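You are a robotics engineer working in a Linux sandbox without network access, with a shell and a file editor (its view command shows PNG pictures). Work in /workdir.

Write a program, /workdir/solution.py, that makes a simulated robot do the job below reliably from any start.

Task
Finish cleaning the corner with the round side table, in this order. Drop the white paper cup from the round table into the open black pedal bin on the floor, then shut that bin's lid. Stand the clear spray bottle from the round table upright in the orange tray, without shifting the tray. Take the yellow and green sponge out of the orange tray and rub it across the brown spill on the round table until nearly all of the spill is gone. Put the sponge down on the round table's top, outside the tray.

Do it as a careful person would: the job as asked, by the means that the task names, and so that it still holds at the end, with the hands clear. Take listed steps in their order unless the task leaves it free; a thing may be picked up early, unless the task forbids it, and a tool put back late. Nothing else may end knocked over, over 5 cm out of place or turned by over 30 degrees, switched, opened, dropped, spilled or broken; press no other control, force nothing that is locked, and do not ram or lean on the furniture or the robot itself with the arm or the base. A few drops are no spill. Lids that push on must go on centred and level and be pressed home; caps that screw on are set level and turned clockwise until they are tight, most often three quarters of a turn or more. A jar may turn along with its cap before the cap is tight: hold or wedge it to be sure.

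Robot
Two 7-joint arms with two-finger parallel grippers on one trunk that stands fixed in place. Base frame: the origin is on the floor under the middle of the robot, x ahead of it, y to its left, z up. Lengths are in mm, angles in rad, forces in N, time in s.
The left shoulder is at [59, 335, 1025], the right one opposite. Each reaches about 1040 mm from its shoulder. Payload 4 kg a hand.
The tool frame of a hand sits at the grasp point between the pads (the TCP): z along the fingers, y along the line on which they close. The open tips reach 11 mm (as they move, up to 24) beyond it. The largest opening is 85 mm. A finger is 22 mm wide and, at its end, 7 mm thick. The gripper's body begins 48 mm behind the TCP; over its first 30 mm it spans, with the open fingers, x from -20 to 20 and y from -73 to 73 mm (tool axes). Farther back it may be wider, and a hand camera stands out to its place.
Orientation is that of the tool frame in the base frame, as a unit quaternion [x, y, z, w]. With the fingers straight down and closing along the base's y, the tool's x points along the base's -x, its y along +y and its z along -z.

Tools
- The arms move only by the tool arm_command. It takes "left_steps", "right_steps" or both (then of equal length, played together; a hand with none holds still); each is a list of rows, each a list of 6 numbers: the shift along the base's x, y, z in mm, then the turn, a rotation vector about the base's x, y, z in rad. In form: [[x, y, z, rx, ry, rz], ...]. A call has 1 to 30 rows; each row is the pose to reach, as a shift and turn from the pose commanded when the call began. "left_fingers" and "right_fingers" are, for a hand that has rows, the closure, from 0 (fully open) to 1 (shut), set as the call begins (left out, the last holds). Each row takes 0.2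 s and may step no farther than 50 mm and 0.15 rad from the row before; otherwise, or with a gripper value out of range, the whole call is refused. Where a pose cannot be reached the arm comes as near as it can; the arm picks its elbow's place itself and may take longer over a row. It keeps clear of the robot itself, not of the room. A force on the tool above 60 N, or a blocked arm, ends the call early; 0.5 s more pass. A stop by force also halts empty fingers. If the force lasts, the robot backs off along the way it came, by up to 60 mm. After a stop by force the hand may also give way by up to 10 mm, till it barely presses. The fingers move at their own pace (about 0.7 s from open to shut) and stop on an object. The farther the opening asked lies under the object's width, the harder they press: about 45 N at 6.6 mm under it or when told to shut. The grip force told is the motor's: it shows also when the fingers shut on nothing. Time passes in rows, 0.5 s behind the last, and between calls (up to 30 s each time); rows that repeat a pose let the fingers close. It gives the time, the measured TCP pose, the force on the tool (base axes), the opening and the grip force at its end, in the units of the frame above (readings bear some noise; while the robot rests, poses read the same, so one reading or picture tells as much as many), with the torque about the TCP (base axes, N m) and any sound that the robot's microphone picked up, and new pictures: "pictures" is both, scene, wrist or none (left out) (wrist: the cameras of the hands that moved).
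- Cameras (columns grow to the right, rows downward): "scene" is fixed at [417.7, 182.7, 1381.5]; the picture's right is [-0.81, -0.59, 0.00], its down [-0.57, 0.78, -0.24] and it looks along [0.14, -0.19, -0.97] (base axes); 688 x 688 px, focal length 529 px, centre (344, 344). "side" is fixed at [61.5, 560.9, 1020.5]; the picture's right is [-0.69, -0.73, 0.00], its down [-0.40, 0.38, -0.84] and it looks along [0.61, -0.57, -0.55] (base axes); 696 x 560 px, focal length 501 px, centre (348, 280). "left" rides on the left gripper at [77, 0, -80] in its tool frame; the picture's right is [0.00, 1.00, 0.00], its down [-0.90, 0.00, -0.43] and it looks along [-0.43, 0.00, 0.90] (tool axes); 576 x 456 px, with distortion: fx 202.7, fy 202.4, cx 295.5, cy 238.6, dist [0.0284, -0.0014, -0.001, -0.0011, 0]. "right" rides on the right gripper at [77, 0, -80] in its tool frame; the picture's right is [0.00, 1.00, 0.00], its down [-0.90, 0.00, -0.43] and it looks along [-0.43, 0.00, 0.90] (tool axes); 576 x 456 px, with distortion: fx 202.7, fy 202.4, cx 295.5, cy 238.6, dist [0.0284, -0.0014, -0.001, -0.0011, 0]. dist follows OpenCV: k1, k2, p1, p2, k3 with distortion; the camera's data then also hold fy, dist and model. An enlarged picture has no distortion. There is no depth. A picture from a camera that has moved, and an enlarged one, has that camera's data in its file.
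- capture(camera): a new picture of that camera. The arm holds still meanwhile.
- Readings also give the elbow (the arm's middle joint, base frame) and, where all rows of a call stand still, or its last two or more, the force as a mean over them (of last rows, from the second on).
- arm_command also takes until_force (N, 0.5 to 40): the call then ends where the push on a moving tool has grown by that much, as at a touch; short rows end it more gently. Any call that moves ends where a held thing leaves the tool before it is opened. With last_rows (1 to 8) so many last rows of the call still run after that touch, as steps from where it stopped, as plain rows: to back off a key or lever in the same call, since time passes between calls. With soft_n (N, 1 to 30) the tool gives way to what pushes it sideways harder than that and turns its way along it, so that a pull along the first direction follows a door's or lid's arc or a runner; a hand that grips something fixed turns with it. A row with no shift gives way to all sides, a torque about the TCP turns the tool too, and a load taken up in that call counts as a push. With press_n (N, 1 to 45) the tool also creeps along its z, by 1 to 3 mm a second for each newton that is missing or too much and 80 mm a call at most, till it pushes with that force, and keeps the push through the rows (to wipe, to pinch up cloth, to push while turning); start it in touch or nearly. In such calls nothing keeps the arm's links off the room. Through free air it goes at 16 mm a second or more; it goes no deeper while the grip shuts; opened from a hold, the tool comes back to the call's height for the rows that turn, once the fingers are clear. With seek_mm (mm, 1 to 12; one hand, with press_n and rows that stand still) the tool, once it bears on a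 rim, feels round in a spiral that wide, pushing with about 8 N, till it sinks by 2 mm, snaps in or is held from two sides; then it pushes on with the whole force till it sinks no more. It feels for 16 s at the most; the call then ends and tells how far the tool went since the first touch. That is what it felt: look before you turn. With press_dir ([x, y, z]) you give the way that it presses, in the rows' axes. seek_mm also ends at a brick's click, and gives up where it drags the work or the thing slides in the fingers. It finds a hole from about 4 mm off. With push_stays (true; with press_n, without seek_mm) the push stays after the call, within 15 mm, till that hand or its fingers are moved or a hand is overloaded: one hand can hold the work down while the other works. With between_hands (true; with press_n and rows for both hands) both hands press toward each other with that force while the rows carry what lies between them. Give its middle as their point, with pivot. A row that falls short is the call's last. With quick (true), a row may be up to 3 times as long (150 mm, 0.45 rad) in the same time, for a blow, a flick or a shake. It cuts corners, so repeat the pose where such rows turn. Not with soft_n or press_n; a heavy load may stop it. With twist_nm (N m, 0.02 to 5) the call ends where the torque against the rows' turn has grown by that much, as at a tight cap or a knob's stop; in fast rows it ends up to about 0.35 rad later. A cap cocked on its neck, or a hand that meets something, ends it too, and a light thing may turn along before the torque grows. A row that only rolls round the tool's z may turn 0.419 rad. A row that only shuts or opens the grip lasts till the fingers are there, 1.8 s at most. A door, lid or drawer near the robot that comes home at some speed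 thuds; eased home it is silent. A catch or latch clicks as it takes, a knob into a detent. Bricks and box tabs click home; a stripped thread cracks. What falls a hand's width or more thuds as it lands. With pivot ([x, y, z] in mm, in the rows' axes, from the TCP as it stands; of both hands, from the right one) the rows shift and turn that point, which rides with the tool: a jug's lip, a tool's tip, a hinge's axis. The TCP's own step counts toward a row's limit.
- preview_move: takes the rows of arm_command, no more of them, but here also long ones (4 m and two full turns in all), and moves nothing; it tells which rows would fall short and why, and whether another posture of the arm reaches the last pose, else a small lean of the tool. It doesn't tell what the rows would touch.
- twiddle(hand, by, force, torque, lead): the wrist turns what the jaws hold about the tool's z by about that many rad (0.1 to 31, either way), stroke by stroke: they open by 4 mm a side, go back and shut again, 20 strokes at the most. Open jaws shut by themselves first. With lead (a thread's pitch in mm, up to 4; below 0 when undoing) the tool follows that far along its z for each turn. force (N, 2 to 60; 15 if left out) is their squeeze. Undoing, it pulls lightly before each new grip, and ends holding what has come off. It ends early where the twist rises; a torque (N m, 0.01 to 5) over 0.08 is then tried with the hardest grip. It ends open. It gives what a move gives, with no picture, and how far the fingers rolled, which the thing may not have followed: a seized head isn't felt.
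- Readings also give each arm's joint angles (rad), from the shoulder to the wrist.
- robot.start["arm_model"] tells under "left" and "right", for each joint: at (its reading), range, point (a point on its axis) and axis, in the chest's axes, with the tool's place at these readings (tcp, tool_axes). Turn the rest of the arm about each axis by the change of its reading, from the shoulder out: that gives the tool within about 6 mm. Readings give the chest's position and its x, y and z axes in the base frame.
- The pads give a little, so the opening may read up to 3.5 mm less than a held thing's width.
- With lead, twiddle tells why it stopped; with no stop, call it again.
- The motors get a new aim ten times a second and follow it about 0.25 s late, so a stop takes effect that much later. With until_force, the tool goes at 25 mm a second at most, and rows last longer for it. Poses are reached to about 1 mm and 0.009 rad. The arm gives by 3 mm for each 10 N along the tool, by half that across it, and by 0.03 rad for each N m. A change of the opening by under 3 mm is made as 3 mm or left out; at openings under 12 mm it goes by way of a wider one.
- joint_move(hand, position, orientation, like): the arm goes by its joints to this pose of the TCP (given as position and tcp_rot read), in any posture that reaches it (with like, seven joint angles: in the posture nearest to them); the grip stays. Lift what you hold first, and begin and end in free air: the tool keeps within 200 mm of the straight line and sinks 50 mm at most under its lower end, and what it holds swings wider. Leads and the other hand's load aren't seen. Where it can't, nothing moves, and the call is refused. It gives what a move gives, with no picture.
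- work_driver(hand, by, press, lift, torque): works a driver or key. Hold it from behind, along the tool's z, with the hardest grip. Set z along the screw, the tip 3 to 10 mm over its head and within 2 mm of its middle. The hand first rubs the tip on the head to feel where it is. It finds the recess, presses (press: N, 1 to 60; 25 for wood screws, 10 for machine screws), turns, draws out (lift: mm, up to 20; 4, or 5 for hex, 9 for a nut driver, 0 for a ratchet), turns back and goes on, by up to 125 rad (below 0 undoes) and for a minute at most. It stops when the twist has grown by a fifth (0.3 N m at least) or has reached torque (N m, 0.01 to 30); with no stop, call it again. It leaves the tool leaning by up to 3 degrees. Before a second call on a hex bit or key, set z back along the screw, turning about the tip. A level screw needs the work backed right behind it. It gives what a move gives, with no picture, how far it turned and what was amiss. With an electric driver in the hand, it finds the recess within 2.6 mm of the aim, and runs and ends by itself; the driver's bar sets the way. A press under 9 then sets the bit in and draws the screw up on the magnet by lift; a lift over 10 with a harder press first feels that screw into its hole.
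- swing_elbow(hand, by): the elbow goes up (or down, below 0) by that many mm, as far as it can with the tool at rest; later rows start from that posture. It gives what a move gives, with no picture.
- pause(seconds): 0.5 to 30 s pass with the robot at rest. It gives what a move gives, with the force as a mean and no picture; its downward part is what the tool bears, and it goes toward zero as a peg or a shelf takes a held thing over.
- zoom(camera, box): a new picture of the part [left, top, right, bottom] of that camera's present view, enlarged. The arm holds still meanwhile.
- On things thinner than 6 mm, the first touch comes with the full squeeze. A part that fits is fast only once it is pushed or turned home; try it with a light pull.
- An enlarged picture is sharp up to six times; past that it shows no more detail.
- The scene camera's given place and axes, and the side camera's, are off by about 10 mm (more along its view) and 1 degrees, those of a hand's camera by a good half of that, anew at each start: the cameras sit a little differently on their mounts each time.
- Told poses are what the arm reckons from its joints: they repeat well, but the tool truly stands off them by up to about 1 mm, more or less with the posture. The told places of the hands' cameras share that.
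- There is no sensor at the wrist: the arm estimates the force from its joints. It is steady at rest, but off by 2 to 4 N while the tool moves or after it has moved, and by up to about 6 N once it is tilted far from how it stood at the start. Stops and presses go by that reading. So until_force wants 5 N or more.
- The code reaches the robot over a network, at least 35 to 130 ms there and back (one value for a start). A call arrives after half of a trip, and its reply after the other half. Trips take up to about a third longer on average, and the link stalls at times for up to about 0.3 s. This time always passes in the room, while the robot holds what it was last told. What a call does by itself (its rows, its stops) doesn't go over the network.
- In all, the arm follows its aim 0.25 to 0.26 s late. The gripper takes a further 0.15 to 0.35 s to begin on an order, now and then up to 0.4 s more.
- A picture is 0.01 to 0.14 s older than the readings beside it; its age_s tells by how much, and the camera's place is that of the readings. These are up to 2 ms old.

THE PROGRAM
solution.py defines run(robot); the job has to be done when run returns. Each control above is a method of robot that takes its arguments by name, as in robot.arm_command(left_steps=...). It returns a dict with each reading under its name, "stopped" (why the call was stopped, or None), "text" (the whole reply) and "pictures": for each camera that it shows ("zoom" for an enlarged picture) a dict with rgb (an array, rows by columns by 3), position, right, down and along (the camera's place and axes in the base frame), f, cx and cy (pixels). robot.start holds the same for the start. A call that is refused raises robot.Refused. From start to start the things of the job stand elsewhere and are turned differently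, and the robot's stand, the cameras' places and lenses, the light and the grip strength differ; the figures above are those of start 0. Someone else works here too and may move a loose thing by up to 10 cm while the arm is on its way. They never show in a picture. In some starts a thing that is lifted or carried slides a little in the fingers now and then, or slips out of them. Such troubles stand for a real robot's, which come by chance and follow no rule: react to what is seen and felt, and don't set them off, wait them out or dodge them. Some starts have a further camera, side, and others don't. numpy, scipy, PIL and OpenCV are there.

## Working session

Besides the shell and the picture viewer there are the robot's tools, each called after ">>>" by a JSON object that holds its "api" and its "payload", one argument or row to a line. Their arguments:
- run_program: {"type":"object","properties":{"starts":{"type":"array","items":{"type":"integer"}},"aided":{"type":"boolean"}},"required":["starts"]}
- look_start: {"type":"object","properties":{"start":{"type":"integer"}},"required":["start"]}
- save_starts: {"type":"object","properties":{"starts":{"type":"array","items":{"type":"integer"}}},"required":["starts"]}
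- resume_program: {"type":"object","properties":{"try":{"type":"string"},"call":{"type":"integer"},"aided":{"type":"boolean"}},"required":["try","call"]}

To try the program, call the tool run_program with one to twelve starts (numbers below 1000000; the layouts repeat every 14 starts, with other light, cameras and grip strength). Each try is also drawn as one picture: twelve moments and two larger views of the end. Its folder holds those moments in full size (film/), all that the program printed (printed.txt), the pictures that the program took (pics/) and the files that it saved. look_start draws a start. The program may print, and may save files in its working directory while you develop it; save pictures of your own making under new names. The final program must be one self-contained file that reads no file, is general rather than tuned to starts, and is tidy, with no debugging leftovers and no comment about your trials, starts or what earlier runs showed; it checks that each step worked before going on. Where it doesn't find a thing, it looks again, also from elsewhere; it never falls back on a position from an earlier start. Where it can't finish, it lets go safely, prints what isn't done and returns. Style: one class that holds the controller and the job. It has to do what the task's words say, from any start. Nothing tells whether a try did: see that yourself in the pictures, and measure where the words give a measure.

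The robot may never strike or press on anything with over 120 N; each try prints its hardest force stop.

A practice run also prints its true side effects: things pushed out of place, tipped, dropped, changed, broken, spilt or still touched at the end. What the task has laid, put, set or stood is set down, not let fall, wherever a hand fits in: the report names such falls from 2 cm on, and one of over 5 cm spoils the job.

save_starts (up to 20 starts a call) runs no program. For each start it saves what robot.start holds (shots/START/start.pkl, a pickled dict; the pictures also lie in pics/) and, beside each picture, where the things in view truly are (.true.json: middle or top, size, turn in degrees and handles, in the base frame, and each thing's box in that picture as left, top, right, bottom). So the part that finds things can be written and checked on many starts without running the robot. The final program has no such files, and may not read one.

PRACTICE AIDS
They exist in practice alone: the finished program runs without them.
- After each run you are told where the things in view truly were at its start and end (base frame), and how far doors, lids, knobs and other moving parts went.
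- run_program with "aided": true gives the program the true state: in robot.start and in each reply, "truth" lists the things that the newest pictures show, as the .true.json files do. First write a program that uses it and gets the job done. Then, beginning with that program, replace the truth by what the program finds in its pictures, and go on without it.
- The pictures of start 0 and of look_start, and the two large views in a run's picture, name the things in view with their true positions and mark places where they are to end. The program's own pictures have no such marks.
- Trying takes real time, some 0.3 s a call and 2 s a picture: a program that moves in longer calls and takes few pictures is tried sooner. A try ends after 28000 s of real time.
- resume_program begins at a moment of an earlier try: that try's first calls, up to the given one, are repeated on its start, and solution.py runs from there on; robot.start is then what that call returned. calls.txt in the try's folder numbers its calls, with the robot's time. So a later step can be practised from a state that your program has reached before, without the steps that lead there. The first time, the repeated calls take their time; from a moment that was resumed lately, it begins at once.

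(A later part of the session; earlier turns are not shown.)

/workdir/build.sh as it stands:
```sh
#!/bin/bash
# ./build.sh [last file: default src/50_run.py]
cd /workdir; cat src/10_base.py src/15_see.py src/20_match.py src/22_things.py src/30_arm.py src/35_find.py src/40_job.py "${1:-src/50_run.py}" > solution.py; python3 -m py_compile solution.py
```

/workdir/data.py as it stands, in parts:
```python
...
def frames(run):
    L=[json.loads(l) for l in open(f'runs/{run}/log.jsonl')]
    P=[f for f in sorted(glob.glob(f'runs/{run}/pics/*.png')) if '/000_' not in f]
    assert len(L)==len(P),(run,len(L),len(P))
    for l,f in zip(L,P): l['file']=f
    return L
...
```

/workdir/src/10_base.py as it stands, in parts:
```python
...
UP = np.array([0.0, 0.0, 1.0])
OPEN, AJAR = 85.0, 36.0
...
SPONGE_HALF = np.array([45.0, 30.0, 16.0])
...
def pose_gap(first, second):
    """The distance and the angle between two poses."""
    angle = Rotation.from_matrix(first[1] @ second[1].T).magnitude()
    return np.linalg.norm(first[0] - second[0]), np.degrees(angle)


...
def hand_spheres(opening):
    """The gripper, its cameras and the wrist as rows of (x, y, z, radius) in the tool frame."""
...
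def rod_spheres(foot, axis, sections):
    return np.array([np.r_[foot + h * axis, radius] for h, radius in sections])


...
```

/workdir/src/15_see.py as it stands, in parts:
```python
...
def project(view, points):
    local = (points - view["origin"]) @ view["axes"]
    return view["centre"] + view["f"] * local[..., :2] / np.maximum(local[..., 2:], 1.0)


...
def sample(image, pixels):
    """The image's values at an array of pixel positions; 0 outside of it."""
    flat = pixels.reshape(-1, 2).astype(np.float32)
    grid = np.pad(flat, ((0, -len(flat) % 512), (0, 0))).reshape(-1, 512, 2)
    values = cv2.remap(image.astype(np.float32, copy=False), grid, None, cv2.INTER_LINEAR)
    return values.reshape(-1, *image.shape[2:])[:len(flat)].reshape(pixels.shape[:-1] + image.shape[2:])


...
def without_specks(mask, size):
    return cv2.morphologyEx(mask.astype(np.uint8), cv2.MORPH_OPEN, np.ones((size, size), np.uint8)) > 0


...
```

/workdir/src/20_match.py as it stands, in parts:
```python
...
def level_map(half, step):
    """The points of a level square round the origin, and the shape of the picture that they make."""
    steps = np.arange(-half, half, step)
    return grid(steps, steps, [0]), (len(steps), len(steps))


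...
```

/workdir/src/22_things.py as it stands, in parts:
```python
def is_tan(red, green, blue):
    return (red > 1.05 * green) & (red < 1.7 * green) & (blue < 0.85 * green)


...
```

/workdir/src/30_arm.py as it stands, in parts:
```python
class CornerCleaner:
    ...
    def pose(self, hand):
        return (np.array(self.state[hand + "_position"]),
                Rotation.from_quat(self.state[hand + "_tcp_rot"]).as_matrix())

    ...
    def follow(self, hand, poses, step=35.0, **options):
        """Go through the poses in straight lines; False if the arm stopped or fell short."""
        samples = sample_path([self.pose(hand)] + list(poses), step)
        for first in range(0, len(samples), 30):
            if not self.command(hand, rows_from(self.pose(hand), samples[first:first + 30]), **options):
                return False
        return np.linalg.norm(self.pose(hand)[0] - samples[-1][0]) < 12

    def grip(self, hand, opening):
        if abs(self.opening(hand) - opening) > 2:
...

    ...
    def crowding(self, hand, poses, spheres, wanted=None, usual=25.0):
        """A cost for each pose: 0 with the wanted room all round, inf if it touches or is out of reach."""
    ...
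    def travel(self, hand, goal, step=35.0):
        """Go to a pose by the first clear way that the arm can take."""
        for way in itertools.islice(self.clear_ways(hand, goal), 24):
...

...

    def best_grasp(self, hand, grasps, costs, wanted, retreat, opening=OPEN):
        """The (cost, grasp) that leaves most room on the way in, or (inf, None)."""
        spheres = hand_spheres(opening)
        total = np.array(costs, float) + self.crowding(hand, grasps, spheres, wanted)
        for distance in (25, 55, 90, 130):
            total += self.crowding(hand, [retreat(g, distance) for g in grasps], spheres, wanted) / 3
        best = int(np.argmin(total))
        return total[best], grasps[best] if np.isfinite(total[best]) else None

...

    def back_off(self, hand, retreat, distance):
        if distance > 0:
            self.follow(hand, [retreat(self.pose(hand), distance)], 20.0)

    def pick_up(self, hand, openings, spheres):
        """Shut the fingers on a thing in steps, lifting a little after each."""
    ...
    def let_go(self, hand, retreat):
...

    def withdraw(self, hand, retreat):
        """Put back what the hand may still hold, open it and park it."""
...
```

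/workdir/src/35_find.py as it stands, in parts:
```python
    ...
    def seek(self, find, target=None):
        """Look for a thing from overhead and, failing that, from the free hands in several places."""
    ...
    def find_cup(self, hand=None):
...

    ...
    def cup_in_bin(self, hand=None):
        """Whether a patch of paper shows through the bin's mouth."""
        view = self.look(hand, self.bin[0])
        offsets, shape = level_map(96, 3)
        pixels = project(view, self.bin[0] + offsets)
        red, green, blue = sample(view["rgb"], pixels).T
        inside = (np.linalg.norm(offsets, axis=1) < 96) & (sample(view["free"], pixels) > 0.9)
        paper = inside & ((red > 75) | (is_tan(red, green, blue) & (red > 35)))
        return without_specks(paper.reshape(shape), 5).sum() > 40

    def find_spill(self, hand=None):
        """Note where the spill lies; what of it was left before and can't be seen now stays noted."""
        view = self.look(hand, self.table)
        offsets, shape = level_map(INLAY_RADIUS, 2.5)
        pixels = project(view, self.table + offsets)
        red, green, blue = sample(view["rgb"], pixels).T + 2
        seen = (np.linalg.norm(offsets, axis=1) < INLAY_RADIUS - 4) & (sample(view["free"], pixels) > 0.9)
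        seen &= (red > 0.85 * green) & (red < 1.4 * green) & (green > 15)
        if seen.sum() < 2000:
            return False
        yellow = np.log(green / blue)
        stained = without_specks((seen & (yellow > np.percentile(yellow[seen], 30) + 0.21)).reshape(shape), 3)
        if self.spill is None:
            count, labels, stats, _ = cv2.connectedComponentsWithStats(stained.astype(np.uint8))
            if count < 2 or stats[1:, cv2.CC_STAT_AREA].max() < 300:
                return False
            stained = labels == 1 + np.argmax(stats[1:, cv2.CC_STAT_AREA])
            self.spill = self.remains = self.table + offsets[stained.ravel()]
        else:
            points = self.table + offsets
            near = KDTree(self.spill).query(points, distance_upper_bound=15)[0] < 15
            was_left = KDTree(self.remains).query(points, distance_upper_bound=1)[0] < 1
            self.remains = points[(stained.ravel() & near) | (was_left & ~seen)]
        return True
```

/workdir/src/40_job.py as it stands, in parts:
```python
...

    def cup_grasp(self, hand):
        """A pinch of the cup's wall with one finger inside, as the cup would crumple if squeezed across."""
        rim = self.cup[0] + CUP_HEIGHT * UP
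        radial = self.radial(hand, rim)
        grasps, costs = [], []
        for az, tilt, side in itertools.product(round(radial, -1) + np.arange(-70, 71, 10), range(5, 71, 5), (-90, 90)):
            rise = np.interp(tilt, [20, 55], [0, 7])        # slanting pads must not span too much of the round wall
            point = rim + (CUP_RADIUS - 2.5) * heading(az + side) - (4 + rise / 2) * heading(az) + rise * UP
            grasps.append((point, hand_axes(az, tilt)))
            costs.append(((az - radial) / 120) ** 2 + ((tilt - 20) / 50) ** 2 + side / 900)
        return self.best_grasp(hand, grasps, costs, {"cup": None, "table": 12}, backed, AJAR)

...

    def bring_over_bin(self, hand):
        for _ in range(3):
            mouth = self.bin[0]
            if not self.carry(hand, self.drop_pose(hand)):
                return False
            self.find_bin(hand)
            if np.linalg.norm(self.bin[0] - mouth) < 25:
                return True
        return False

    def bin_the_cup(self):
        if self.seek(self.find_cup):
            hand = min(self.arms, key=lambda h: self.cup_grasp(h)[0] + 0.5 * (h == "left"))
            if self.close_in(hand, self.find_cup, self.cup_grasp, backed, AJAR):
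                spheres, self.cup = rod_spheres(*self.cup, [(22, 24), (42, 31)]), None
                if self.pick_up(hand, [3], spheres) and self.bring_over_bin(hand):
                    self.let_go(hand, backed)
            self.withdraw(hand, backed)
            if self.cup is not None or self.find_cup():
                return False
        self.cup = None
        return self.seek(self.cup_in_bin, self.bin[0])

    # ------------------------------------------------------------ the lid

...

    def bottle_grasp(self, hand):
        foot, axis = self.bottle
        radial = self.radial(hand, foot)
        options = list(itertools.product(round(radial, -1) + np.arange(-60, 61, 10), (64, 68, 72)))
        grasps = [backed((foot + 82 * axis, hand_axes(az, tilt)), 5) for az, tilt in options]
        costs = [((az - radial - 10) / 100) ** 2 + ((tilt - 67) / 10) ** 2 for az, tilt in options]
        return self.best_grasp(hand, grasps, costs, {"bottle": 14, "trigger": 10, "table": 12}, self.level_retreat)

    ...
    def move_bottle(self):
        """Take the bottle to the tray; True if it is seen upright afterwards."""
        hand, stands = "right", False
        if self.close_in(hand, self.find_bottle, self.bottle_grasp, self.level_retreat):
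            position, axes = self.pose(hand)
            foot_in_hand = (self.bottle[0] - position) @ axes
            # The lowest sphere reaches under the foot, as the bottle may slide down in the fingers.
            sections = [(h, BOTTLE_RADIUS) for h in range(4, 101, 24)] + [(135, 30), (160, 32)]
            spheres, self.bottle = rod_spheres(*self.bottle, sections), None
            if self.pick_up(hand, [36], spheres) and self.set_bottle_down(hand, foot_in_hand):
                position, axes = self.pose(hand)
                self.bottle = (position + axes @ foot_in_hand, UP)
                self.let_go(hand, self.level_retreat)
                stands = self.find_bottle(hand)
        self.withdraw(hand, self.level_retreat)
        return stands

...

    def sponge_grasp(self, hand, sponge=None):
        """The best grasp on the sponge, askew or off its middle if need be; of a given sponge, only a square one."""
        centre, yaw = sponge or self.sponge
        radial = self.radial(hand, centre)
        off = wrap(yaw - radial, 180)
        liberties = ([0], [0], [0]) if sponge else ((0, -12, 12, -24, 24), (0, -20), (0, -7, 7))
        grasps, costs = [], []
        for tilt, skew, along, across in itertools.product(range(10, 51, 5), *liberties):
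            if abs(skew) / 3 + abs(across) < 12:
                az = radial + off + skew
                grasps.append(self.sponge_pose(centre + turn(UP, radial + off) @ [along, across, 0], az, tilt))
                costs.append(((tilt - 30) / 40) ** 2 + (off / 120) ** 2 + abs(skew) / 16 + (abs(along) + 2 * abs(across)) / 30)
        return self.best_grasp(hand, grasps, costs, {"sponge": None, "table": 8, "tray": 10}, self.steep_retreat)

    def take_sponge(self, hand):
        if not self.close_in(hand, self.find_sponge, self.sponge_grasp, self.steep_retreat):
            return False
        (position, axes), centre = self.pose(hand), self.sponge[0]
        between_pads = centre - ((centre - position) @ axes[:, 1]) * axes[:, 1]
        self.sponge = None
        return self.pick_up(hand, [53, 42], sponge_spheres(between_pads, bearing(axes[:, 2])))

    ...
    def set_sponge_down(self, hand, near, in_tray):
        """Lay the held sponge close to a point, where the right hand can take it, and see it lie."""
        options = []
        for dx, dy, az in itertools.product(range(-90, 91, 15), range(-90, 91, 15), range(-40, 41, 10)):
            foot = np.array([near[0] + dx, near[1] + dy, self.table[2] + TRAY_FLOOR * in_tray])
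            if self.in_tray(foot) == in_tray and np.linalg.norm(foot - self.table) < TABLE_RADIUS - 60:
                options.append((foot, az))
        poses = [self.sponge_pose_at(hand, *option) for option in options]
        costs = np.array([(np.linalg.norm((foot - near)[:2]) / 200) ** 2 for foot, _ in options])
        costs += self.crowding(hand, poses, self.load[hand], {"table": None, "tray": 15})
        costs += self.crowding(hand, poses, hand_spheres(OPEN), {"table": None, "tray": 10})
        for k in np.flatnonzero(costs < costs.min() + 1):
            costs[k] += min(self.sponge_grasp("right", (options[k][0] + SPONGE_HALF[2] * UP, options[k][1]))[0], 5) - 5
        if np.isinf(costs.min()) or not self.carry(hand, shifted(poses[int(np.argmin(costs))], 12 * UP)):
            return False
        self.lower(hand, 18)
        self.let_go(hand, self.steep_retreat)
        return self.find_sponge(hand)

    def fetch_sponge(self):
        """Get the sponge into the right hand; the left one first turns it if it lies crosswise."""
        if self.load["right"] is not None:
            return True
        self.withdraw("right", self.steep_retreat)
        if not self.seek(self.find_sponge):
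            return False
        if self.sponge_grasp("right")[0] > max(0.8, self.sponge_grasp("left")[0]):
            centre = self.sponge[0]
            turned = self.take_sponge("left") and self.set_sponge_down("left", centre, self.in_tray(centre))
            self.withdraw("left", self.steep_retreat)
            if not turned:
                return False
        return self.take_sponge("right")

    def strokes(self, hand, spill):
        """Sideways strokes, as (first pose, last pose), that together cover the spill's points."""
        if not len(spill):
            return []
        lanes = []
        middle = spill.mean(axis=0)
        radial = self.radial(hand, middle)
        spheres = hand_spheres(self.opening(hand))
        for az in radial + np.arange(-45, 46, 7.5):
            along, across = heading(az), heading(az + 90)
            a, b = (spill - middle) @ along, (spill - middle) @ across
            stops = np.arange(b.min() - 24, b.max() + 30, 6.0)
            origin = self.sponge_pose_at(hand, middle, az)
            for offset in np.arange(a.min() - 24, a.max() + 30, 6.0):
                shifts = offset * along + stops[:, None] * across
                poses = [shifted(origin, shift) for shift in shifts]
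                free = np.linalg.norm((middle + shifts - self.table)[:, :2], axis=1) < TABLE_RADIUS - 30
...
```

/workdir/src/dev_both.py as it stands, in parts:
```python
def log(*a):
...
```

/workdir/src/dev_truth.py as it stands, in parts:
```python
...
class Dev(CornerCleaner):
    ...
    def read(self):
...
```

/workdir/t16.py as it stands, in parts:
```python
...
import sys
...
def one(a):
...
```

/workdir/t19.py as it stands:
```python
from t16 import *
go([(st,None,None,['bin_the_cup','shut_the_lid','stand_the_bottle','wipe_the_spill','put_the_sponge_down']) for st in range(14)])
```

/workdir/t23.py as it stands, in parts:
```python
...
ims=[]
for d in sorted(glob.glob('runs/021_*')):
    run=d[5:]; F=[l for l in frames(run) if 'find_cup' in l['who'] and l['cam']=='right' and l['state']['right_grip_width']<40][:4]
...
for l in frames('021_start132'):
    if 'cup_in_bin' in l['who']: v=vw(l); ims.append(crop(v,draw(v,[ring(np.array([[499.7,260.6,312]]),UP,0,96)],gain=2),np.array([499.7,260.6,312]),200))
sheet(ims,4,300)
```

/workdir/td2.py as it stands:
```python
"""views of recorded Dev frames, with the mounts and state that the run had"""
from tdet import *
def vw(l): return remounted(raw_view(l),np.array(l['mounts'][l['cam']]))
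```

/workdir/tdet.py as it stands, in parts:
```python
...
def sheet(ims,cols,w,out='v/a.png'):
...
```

View /workdir/v/a.png

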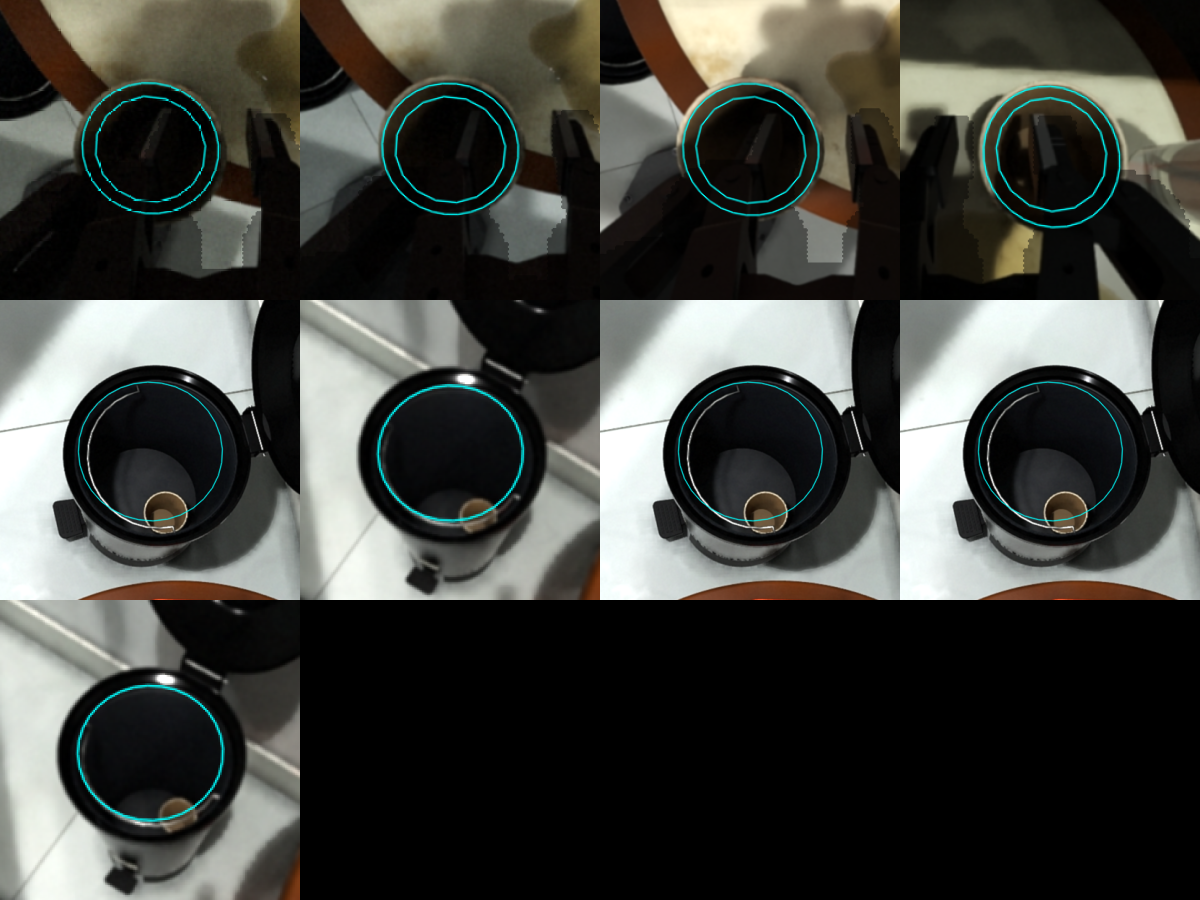

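```bash
cd /workdir; sed -E 's/\[[^]]*\] F/F/' runs/021_start125/dev.txt | sed -n 10,26p | cut -c1-130; for r in runs/01[456]* runs/021*; do grep -m6 "find_cup .* True" $r/dev.txt | python3 -c "
import sys,numpy as np
P=np.array([eval(l[l.index('[['):])[0] for l in sys.stdin]); d=np.linalg.norm(np.diff(P,axis=0),axis=1)
if len(d) and d.max()>15: print('$r',d.round())"; done
```

```text
STEP survey True
   find_cup None True [[620.0, -61.5, 521.0], [0.0, 0.0, 1.0]]
r 47.5 1 grip/close_in/bin_the_cup [ 370 -400  840] F [-2.0, 0.4, -0.1] w 36.3 0.0 
r 51.5 12 travel/travel/close_in [ 593 -113  714] F [-3.0, 0.2, 1.2] w 36.3 0.2 
   find_cup right True [[620.3, -60.7, 521.0], [0.0, 0.0, 1.0]]
r 54.9 5 close_in/bin_the_cup [ 611 -100  656] F [-1.5, -0.6, 1.5] w 36.3 0.1 
   find_cup right True [[651.3, -92.2, 521.0], [0.0, 0.0, 1.0]]
r 56.4 2 travel/travel/close_in [ 615 -138  714] F [-2.4, 0.4, -0.4] w 36.3 0.1 
   find_cup right True [[680.3, -123.3, 521.0], [0.0, 0.0, 1.0]]
r 58.6 2 travel/travel/close_in [ 645 -166  713] F [-3.3, 1.5, 0.6] w 36.3 0.0 
   find_cup right True [[680.0, -123.3, 521.0], [0.0, 0.0, 1.0]]
r 61.9 5 close_in/bin_the_cup [ 664 -161  656] F [-2.1, 0.1, 1.3] w 36.3 0.0 
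   find_cup right True [[680.5, -124.0, 521.0], [0.0, 0.0, 1.0]]
r 64.2 3 close_in/bin_the_cup [ 676 -157  624] F [-3.0, 0.0, 2.4] w 36.3 0.0 
   find_cup right True [[680.0, -123.0, 521.0], [0.0, 0.0, 1.0]]
r 66.5 3 close_in/bin_the_cup [ 686 -152  590] F [-1.6, -0.4, 1.6] w 36.3 0.0 
   find_cup right True [[682.6, -125.4, 521.0], [0.0, 0.0, 1.0]]
runs/015_start107 [ 3. 63.  0.  0.  0.]
runs/015_start108 [ 2. 89.  1.  0.  0.]
runs/016_start112 [ 2. 99.  1.  0.  0.]
runs/021_start125 [ 1. 44. 43.  0.  1.]
runs/021_start142 [ 3.  1.  1.  1. 33.]
```

```bash
cd /workdir; cat > t24.py <<'E'
from td2 import *
import glob
def measure(v,mouth):
    offsets,shape=level_map(105,3); px=project(v,mouth+offsets); r,g,b=sample(v['rgb'],px).T+4
    free=sample(v['free'],px)>0.9; R=np.linalg.norm(offsets,axis=1)
    old=(R<96)&free&((r>79)|(is_tan(r-4,g-4,b-4)&(r>39)))
    tan=(R<104)&free&is_tan(r,g,b)&(r>18)
    pale=(R<96)&free&(r>70)
    return [int(without_specks(m.reshape(shape),k).sum()) for m,k in((old,5),(tan,3),(pale,5),(tan|pale,4))]
pos=[];neg=[]
for d in sorted(glob.glob('runs/01[456]_*')+glob.glob('runs/021_*')):
    run=d[5:]; L=[l for l in open(d+'/dev.txt') if 'cup_in_bin' in l]
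    if not L: continue
    mouth=np.array(eval(L[0][L[0].index('[['):])[0]); F=frames(run)
    if 'mounts' not in F[0]: continue
    M=F[-1]['mounts']; P=[l for l in F if 'cup_in_bin' in l['who']][:1]
    for l in P:
        if measure(vw(l),mouth)[0]<40 and run.endswith('15_start100'): continue
        pos.append((measure(vw(l),mouth),run))
    for l in F[:7]+[l for l in F if 'bring_over_bin' in l['who']][:0]:
        l['mounts']=M; neg.append((measure(vw(l),mouth),run,l['cam']))
for k in range(4): print(k,'pos',sorted(p[0][k] for p in pos)[:10],'neg',sorted(p[0][k] for p in neg)[-8:])
print(len(pos),len(neg),sorted(pos,key=lambda p:p[0][3])[:3],sorted(neg,key=lambda p:p[0][3])[-4:])
E
python3 t24.py
```

```text
0 pos [0, 92, 95, 97, 99, 101, 114, 117, 130, 134] neg [0, 0, 0, 25, 43, 207, 229, 278]
1 pos [0, 0, 0, 0, 0, 0, 0, 0, 0, 0] neg [135, 136, 137, 169, 284, 376, 389, 389]
2 pos [0, 0, 0, 0, 0, 0, 0, 0, 0, 45] neg [0, 0, 0, 126, 148, 191, 200, 257]
3 pos [113, 121, 147, 151, 182, 205, 223, 226, 229, 239] neg [155, 155, 158, 163, 215, 337, 371, 403]
37 266 [([99, 0, 105, 113], '014_start39'), ([114, 0, 121, 121], '016_start118'), ([130, 0, 131, 147], '016_start128')] [([0, 284, 0, 215], '015_start100', 'right'), ([207, 376, 191, 337], '015_start111', 'right'), ([229, 389, 200, 371], '021_start125', 'right'), ([278, 389, 257, 403], '021_start130', 'right')]
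```

```bash
cd /workdir; python3 - <<'E'
def sub(path,a,b,n=1):
    s=open(path).read(); assert s.count(a)==n,(path,a,s.count(a)); open(path,'w').write(s.replace(a,b))
A='src/30_arm.py'; J='src/40_job.py'; F='src/35_find.py'
s=open(A).read()
a=s.index("    def best_grasp("); b=s.index("    def back_off")
s=s[:a]+'''    def rated(self, hand, grasps, costs, wanted, retreat, opening=OPEN):
        """The grasps and their costs, raised where there is little room on the way in."""
        spheres = hand_spheres(opening)
        total = np.array(costs, float) + self.crowding(hand, grasps, spheres, wanted)
        for distance in (25, 55, 90, 130):
            total += self.crowding(hand, [retreat(g, distance) for g in grasps], spheres, wanted) / 3
        return grasps, total

    def close_in(self, hand, find, plan, retreat, opening=OPEN):
        """Bring the open hand round a thing, looking again at each stage and starting over if it moved."""
        stages = (130, 70, 35, 0)
        self.grip(hand, opening)
        reached, choice = 0, None
        for _ in range(12):
            grasps, costs = plan(hand)
            if np.isinf(costs.min()):
                break
            if choice is None or costs[choice] > costs.min() + 0.5:
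                choice = int(np.argmin(costs))
            if reached:
                off, turned = pose_gap(self.pose(hand), retreat(grasps[choice], stages[reached - 1]))
                if off > (25, 18, 12, 8)[reached - 1] or turned > 20:
                    self.back_off(hand, retreat, 70 - stages[reached - 1])
                    reached, choice = 0, int(np.argmin(costs))
            if reached == len(stages):
                return True
            aim = retreat(grasps[choice], stages[reached])
            arrived = self.follow(hand, [aim], 14.0, until_force=12) if reached else self.travel(hand, aim)
            reached += 1
            if not (arrived and (find(hand) or reached > 2)):       # close up, the hand may hide or shade it
                break
        if reached:
            self.back_off(hand, retreat, 90 - stages[reached - 1])
        return False

'''+s[b:]
open(A,'w').write(s)
sub(J,"self.best_grasp(","self.rated(",3)
sub(J,"round(radial, -1) + np.arange","radial + np.arange",2)
sub(J,"def cup_grasp(","def cup_grasps("); sub(J,"self.cup_grasp(h)[0]","self.cup_grasps(h)[1].min()"); sub(J,"self.cup_grasp,","self.cup_grasps,")
sub(J,'"""A pinch of the cup\'s wall with one finger inside, as the cup would crumple if squeezed across."""','"""Pinches of the cup\'s wall with one finger inside, as the cup would crumple if squeezed across."""')
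sub(J,"def bottle_grasp(","def bottle_grasps("); sub(J,"self.bottle_grasp,","self.bottle_grasps,")
sub(J,"def sponge_grasp(","def sponge_grasps("); sub(J,"self.sponge_grasp,","self.sponge_grasps,")
sub(J,'"""The best grasp on the sponge, askew or off its middle if need be; of a given sponge, only a square one."""','"""Grasps on the sponge, also askew or off its middle; on a given sponge, only square ones."""')
sub(J,'''            costs[k] += min(self.sponge_grasp("right", (options[k][0] + SPONGE_HALF[2] * UP, options[k][1]))[0], 5) - 5''','''            laid = (options[k][0] + SPONGE_HALF[2] * UP, options[k][1])
            costs[k] += min(self.sponge_grasps("right", laid)[1].min(), 5) - 5''')
sub(J,'''self.sponge_grasp("right")[0] > max(0.8, self.sponge_grasp("left")[0])''','''self.sponge_grasps("right")[1].min() > max(0.8, self.sponge_grasps("left")[1].min())''')
s=open(J).read()
a=s.index("    def bin_the_cup("); b=s.index("    # ------------------------------------------------------------ the lid")
s=s[:a]+'''    def drop_cup(self):
        """Take the cup to the bin; True if it is seen in there afterwards."""
        hand, inside = min(self.arms, key=lambda h: self.cup_grasps(h)[1].min() + 0.5 * (h == "left")), False
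        if self.close_in(hand, self.find_cup, self.cup_grasps, backed, AJAR):
            spheres, self.cup = rod_spheres(*self.cup, [(22, 24), (42, 31)]), None
            if self.pick_up(hand, [3], spheres) and self.bring_over_bin(hand):
                self.let_go(hand, backed)
                inside = self.cup_in_bin(hand)
        self.withdraw(hand, backed)
        return inside

    def bin_the_cup(self):
        if self.seek(self.find_cup):
            return self.drop_cup() and not self.find_cup()
        self.cup = None
        return self.seek(self.cup_in_bin, self.bin[0])

'''+s[b:]
open(J,'w').write(s)
s=open(F).read()
a=s.index("        offsets, shape = level_map(96, 3)"); b=s.index("    def find_spill")
s=s[:a]+'''        offsets, shape = level_map(105, 3)
        pixels, radii = project(view, self.bin[0] + offsets), np.linalg.norm(offsets, axis=1)
        red, green, blue = sample(view["rgb"], pixels).T + 4
        paper = ((radii < 96) & (red > 70)) | ((radii < 104) & is_tan(red, green, blue) & (red > 18))
        return without_specks((paper & (sample(view["free"], pixels) > 0.9)).reshape(shape), 4).sum() > 50

'''+s[b:]
open(F,'w').write(s)
E
sed -i 's/print(len(pos),len(neg).*/print(sorted((p[0][3],p[1]) for p in neg if p[2]=="scene")[-6:])/' t24.py; python3 t24.py | tail -1; grep -ln "_grasp(" t*.py | tr '\n' ' '; python3 t19.py | awk '{printf "%s %s %s | ", $1,$5,$8}'; python3 t16.py | awk '{printf "%s%s %s %s| ", $3,$4,$5,$8} END{print ""}'
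```

```text
[(0, '021_start156'), (0, '021_start156'), (0, '021_start156'), (0, '021_start170'), (0, '021_start170'), (0, '021_start170')]
t14.py t18.py t21.py t22.py 0 00000 {} | 1 00000 {} | 2 00000 {} | 3 00000 {} | 4 00000 {} | 5 00000 {} | 6 00000 {} | 7 00000 {} | 8 00000 {} | 9 00000 {} | 10 00000 {} | 11 00000 {} | 12 00000 {} | 13 00000 {} | 14   | (-35,-192) 0 {}| (-35,-162) 0 {}| (-35,-132) 0 {}| (-35,-102) 0 {}| (-5,-162) 0 {}| (-5,-132) 0 {}| (-5,-102) 0 {}| (25,-132) 0 {}| (25,-102) 0 {}| (55,-162) 0 {}| (55,-132) 0 {}| (55,-102) 0 {}| (55,-72) 0 {}| (55,-42) 0 {}| (85,-192) X {}| (85,-162) X {}| (85,-132) 0 {}| (85,-102) 0 {}| (85,-72) 0 {}| (115,-162) X {}| (115,-132) X {}| (115,-102) 0 {'graze:desk-6':|   | 
```

```bash
cd /workdir; cat src/dev_slip.py; for d in runs/017*; do echo $d $(cat $d/printed.txt | cut -c1-80) $(ls $d/pics | grep -c png); done; ls runs/017_start100/film | head -20
```

```text
class Slippy(Dev):
    """practice only: lets one held thing slip out once, part of the way through a carry"""
    def __init__(self,robot):
        super().__init__(robot)
        self.rng=np.random.default_rng(int(abs(sum(robot.start['left_position']))*10)+SEED)
        self.victim=self.rng.choice(VICTIMS); self.part=self.rng.uniform(0.1,0.85); self.asked={}
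    def grip(self,hand,opening):
        self.asked[hand]=opening; super().grip(hand,opening)
    def command(self,hand,rows,**o):
        import inspect
        who=[f.function for f in inspect.stack(0)[1:10]]
        if self.victim in who and 'carry' in who and self.load[hand] is not None and len(rows)>3:
            part=self.part*(0.3 if self.victim=='bring_over_bin' else 1)
            log('INJECT',self.victim,round(self.part,2)); self.victim=None
            super().command(hand,rows[:max(1,int(part*len(rows)))],**o)
            w=self.asked[hand]
            super().command(hand,[[0.]*6],**{hand+'_fingers':float(1-(72 if w>41 else 50)/OPEN)})
            super().command(hand,[[0.]*6],**{hand+'_fingers':float(1-w/OPEN)})
            self.robot.capture(camera=hand); self.robot.capture(camera='scene')
            return False
        return super().command(hand,rows,**o)
SEED=0; VICTIMS=['set_bottle_down','set_bottle_down','set_bottle_down','rub','set_sponge_down','bring_over_bin']
def run(robot):
    Slippy(robot).work()
runs/017_start100 Not done: standing the bottle in the tray; wiping up the spill; putting the spon 56
runs/017_start101 Not done: standing the bottle in the tray; wiping up the spill; putting the spon 53
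runs/017_start102 Not done: dropping the cup into the bin; shutting the bin's lid; standing the bo 74
runs/017_start103 Not done: standing the bottle in the tray; wiping up the spill; putting the spon 53
runs/017_start104 Not done: standing the bottle in the tray; wiping up the spill; putting the spon 53
runs/017_start105 Not done: standing the bottle in the tray; wiping up the spill; putting the spon 53
runs/017_start106 Not done: standing the bottle in the tray; wiping up the spill; putting the spon 53
runs/017_start107 The corner is clean. 45
runs/017_start108 The corner is clean. 45
runs/017_start109 Not done: standing the bottle in the tray; wiping up the spill; putting the spon 53
00_0s.png
01_22s.png
02_35s.png
03_53s.png
04_78s.png
05_97s.png
06_132s.png
07_152s.png
08_169s.png
09_202s.png
10_239s.png
11_280s.png
```

```bash
cd /workdir; cat > t25.py <<'E'
from td2 import *
ims=[]
for run in [f'017_start{s}' for s in (100,101,103,104,105,106,109)]+['019_start107']:
    F=[l for l in frames(run) if l['cam']=='scene'] if run[2]=='9' else None
    import json,glob
    L=[json.loads(l) for l in open(f'runs/{run}/log.jsonl')]; P=sorted(glob.glob(f'runs/{run}/pics/*_zoom.png' if run[2]=='7' else f'runs/{run}/pics/*_right.png'))
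    ims.append(np.clip(cv2.imread(P[-1])[...,::-1]*1.3,0,255).astype(np.uint8))
sheet(ims,4,450)
E
python3 t25.py
```

```text
(no output)
```

View /workdir/v/a.png

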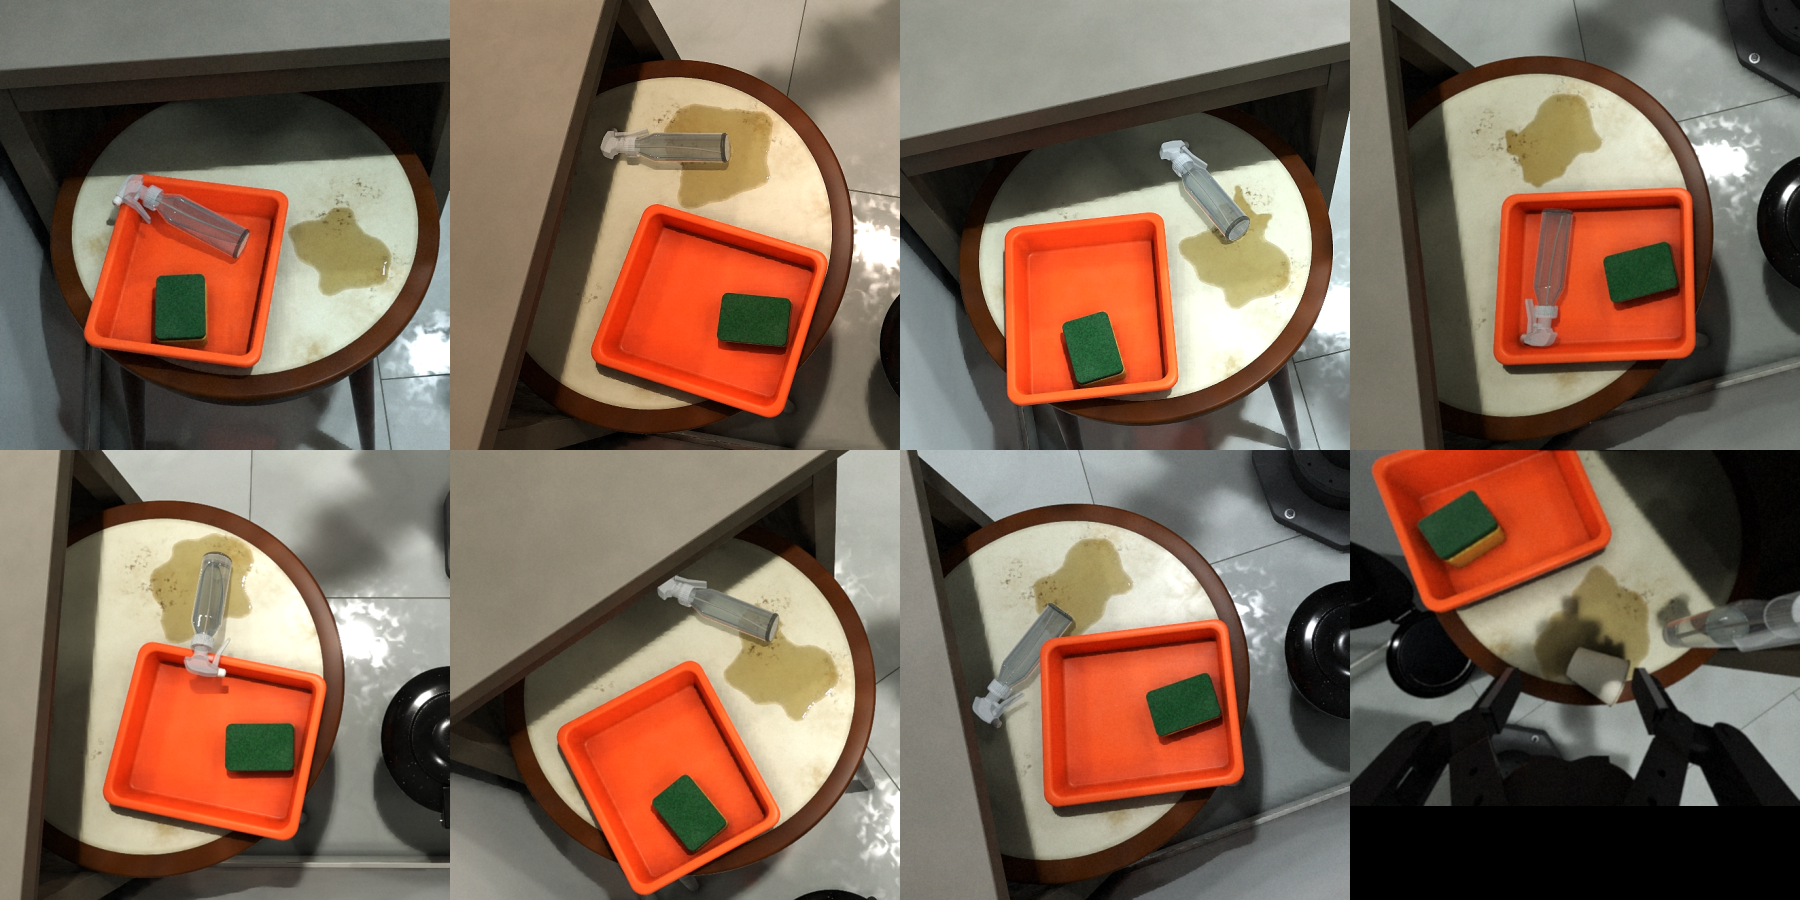

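```bash
cd /workdir; ./build.sh src/dev_log.py; cp solution.py old/sol_022.py; grep -n "take_sponge\|rub\|find_spill\|STEP\|FAILED" runs/018_start108/dev.txt | sed -E 's/\[[^]]*\] F/F/' | tail -n +16 | grep -v "^.*close_in" | cut -c1-120 | head -40
```

```text
103:r 199.1 1 grip/pick_up/take_sponge [729  40 559] F [-0.7, 0.1, 2.4] w 54.0 3.8 
104:r 199.9 1 pick_up/take_sponge/fetch_sponge [730  39 563] F [-1.4, -0.9, -0.9] w 54.0 2.9 
105:r 201.3 1 grip/pick_up/take_sponge [730  40 565] F [-1.9, -1.5, 2.2] w 42.8 5.3 
106:r 202.1 1 pick_up/take_sponge/fetch_sponge [729  40 570] F [-2.1, -1.0, 0.5] w 42.4 4.6 
108:r 209.3 3 lower/rub/wipe_the_spill [ 654 -235  560] F [-1.3, -0.1, 2.2] w 42.8 5.5 ['stopped in row 3 (right hand): 
109:r 213.9 20 rub/wipe_the_spill [ 653 -231  553] F [-4.9, 2.3, 8.6] w 43.2 7.3 
110:r 214.9 2 rub/wipe_the_spill [ 653 -236  565] F [-1.7, -1.6, 0.1] w 42.4 4.3 
112:r 218.8 3 lower/rub/wipe_the_spill [ 585 -255  560] F [-2.9, -1.0, 2.8] w 42.8 6.1 ['stopped in row 3 (right hand): 
113:r 223.0 18 rub/wipe_the_spill [ 584 -251  554] F [-1.2, 3.2, 7.9] w 43.2 7.2 
114:r 224.0 2 rub/wipe_the_spill [ 584 -256  566] F [-1.8, -1.0, 0.0] w 42.4 3.5 
116:r 227.5 3 lower/rub/wipe_the_spill [ 674 -218  561] F [-1.2, -2.4, 2.2] w 42.8 5.3 ['stopped in row 3 (right hand): 
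117:r 230.9 14 rub/wipe_the_spill [ 674 -213  554] F [-2.6, 2.9, 7.8] w 43.2 6.7 
118:r 231.9 2 rub/wipe_the_spill [ 674 -219  566] F [0.3, -2.9, -1.3] w 42.4 5.0 
120:   find_spill right True [178, 1939]
122:r 238.7 3 lower/rub/wipe_the_spill [ 572 -249  562] F [-0.6, -0.8, 3.7] w 42.8 5.4 ['stopped in row 3 (right hand): 
123:r 242.5 16 rub/wipe_the_spill [ 570 -244  554] F [-2.5, 5.2, 6.3] w 43.2 7.3 
124:r 243.5 2 rub/wipe_the_spill [ 570 -248  567] F [0.0, 0.9, 0.6] w 42.4 4.8 
126:   find_spill right True [175, 1939]
128:r 249.6 3 lower/rub/wipe_the_spill [ 572 -249  561] F [-0.4, -2.1, 4.2] w 42.8 5.3 ['stopped in row 3 (right hand): 
129:r 253.4 16 rub/wipe_the_spill [ 570 -244  553] F [-0.8, 2.8, 8.7] w 43.2 7.2 
130:r 254.4 2 rub/wipe_the_spill [ 570 -249  566] F [-1.1, -0.7, -1.0] w 42.4 5.0 
132:   find_spill right True [175, 1939]
133:STEP wipe_the_spill False
135:r 260.8 3 lower/rub/wipe_the_spill [ 570 -249  560] F [-2.1, -0.2, 4.2] w 42.8 5.8 ['stopped in row 3 (right hand): 
136:r 264.6 16 rub/wipe_the_spill [ 570 -245  554] F [-2.8, 2.4, 6.3] w 43.2 6.7 
137:r 265.6 2 rub/wipe_the_spill [ 570 -250  566] F [-1.2, -2.2, -2.4] w 42.4 4.6 
139:   find_spill right True [175, 1939]
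141:r 271.6 3 lower/rub/wipe_the_spill [ 571 -250  560] F [-1.8, -1.9, 3.1] w 42.8 5.2 ['stopped in row 3 (right hand): 
142:r 275.4 16 rub/wipe_the_spill [ 571 -245  554] F [-2.4, 3.8, 6.9] w 43.2 7.8 
143:r 276.4 2 rub/wipe_the_spill [ 570 -249  565] F [-1.1, -0.7, -0.5] w 42.4 4.8 
145:   find_spill right True [175, 1939]
147:r 282.9 3 lower/rub/wipe_the_spill [ 571 -250  561] F [-0.3, 0.4, 1.6] w 42.8 5.5 ['stopped in row 3 (right hand): t
148:r 286.7 16 rub/wipe_the_spill [ 571 -244  554] F [-1.6, 3.6, 6.4] w 43.2 7.4 
149:r 287.7 2 rub/wipe_the_spill [ 570 -250  565] F [-1.9, -0.8, 1.0] w 42.4 4.9 
151:   find_spill right True [175, 1939]
152:STEP wipe_the_spill False
154:r 293.9 3 lower/rub/wipe_the_spill [ 572 -249  559] F [-1.4, -0.6, 3.9] w 42.8 6.2 ['stopped in row 3 (right hand): 
155:r 297.7 16 rub/wipe_the_spill [ 571 -245  553] F [-3.3, 3.2, 8.8] w 43.2 7.1 
156:r 298.7 2 rub/wipe_the_spill [ 571 -250  566] F [-1.4, -1.4, 0.5] w 42.4 5.0 
158:   find_spill right True [175, 1939]
```

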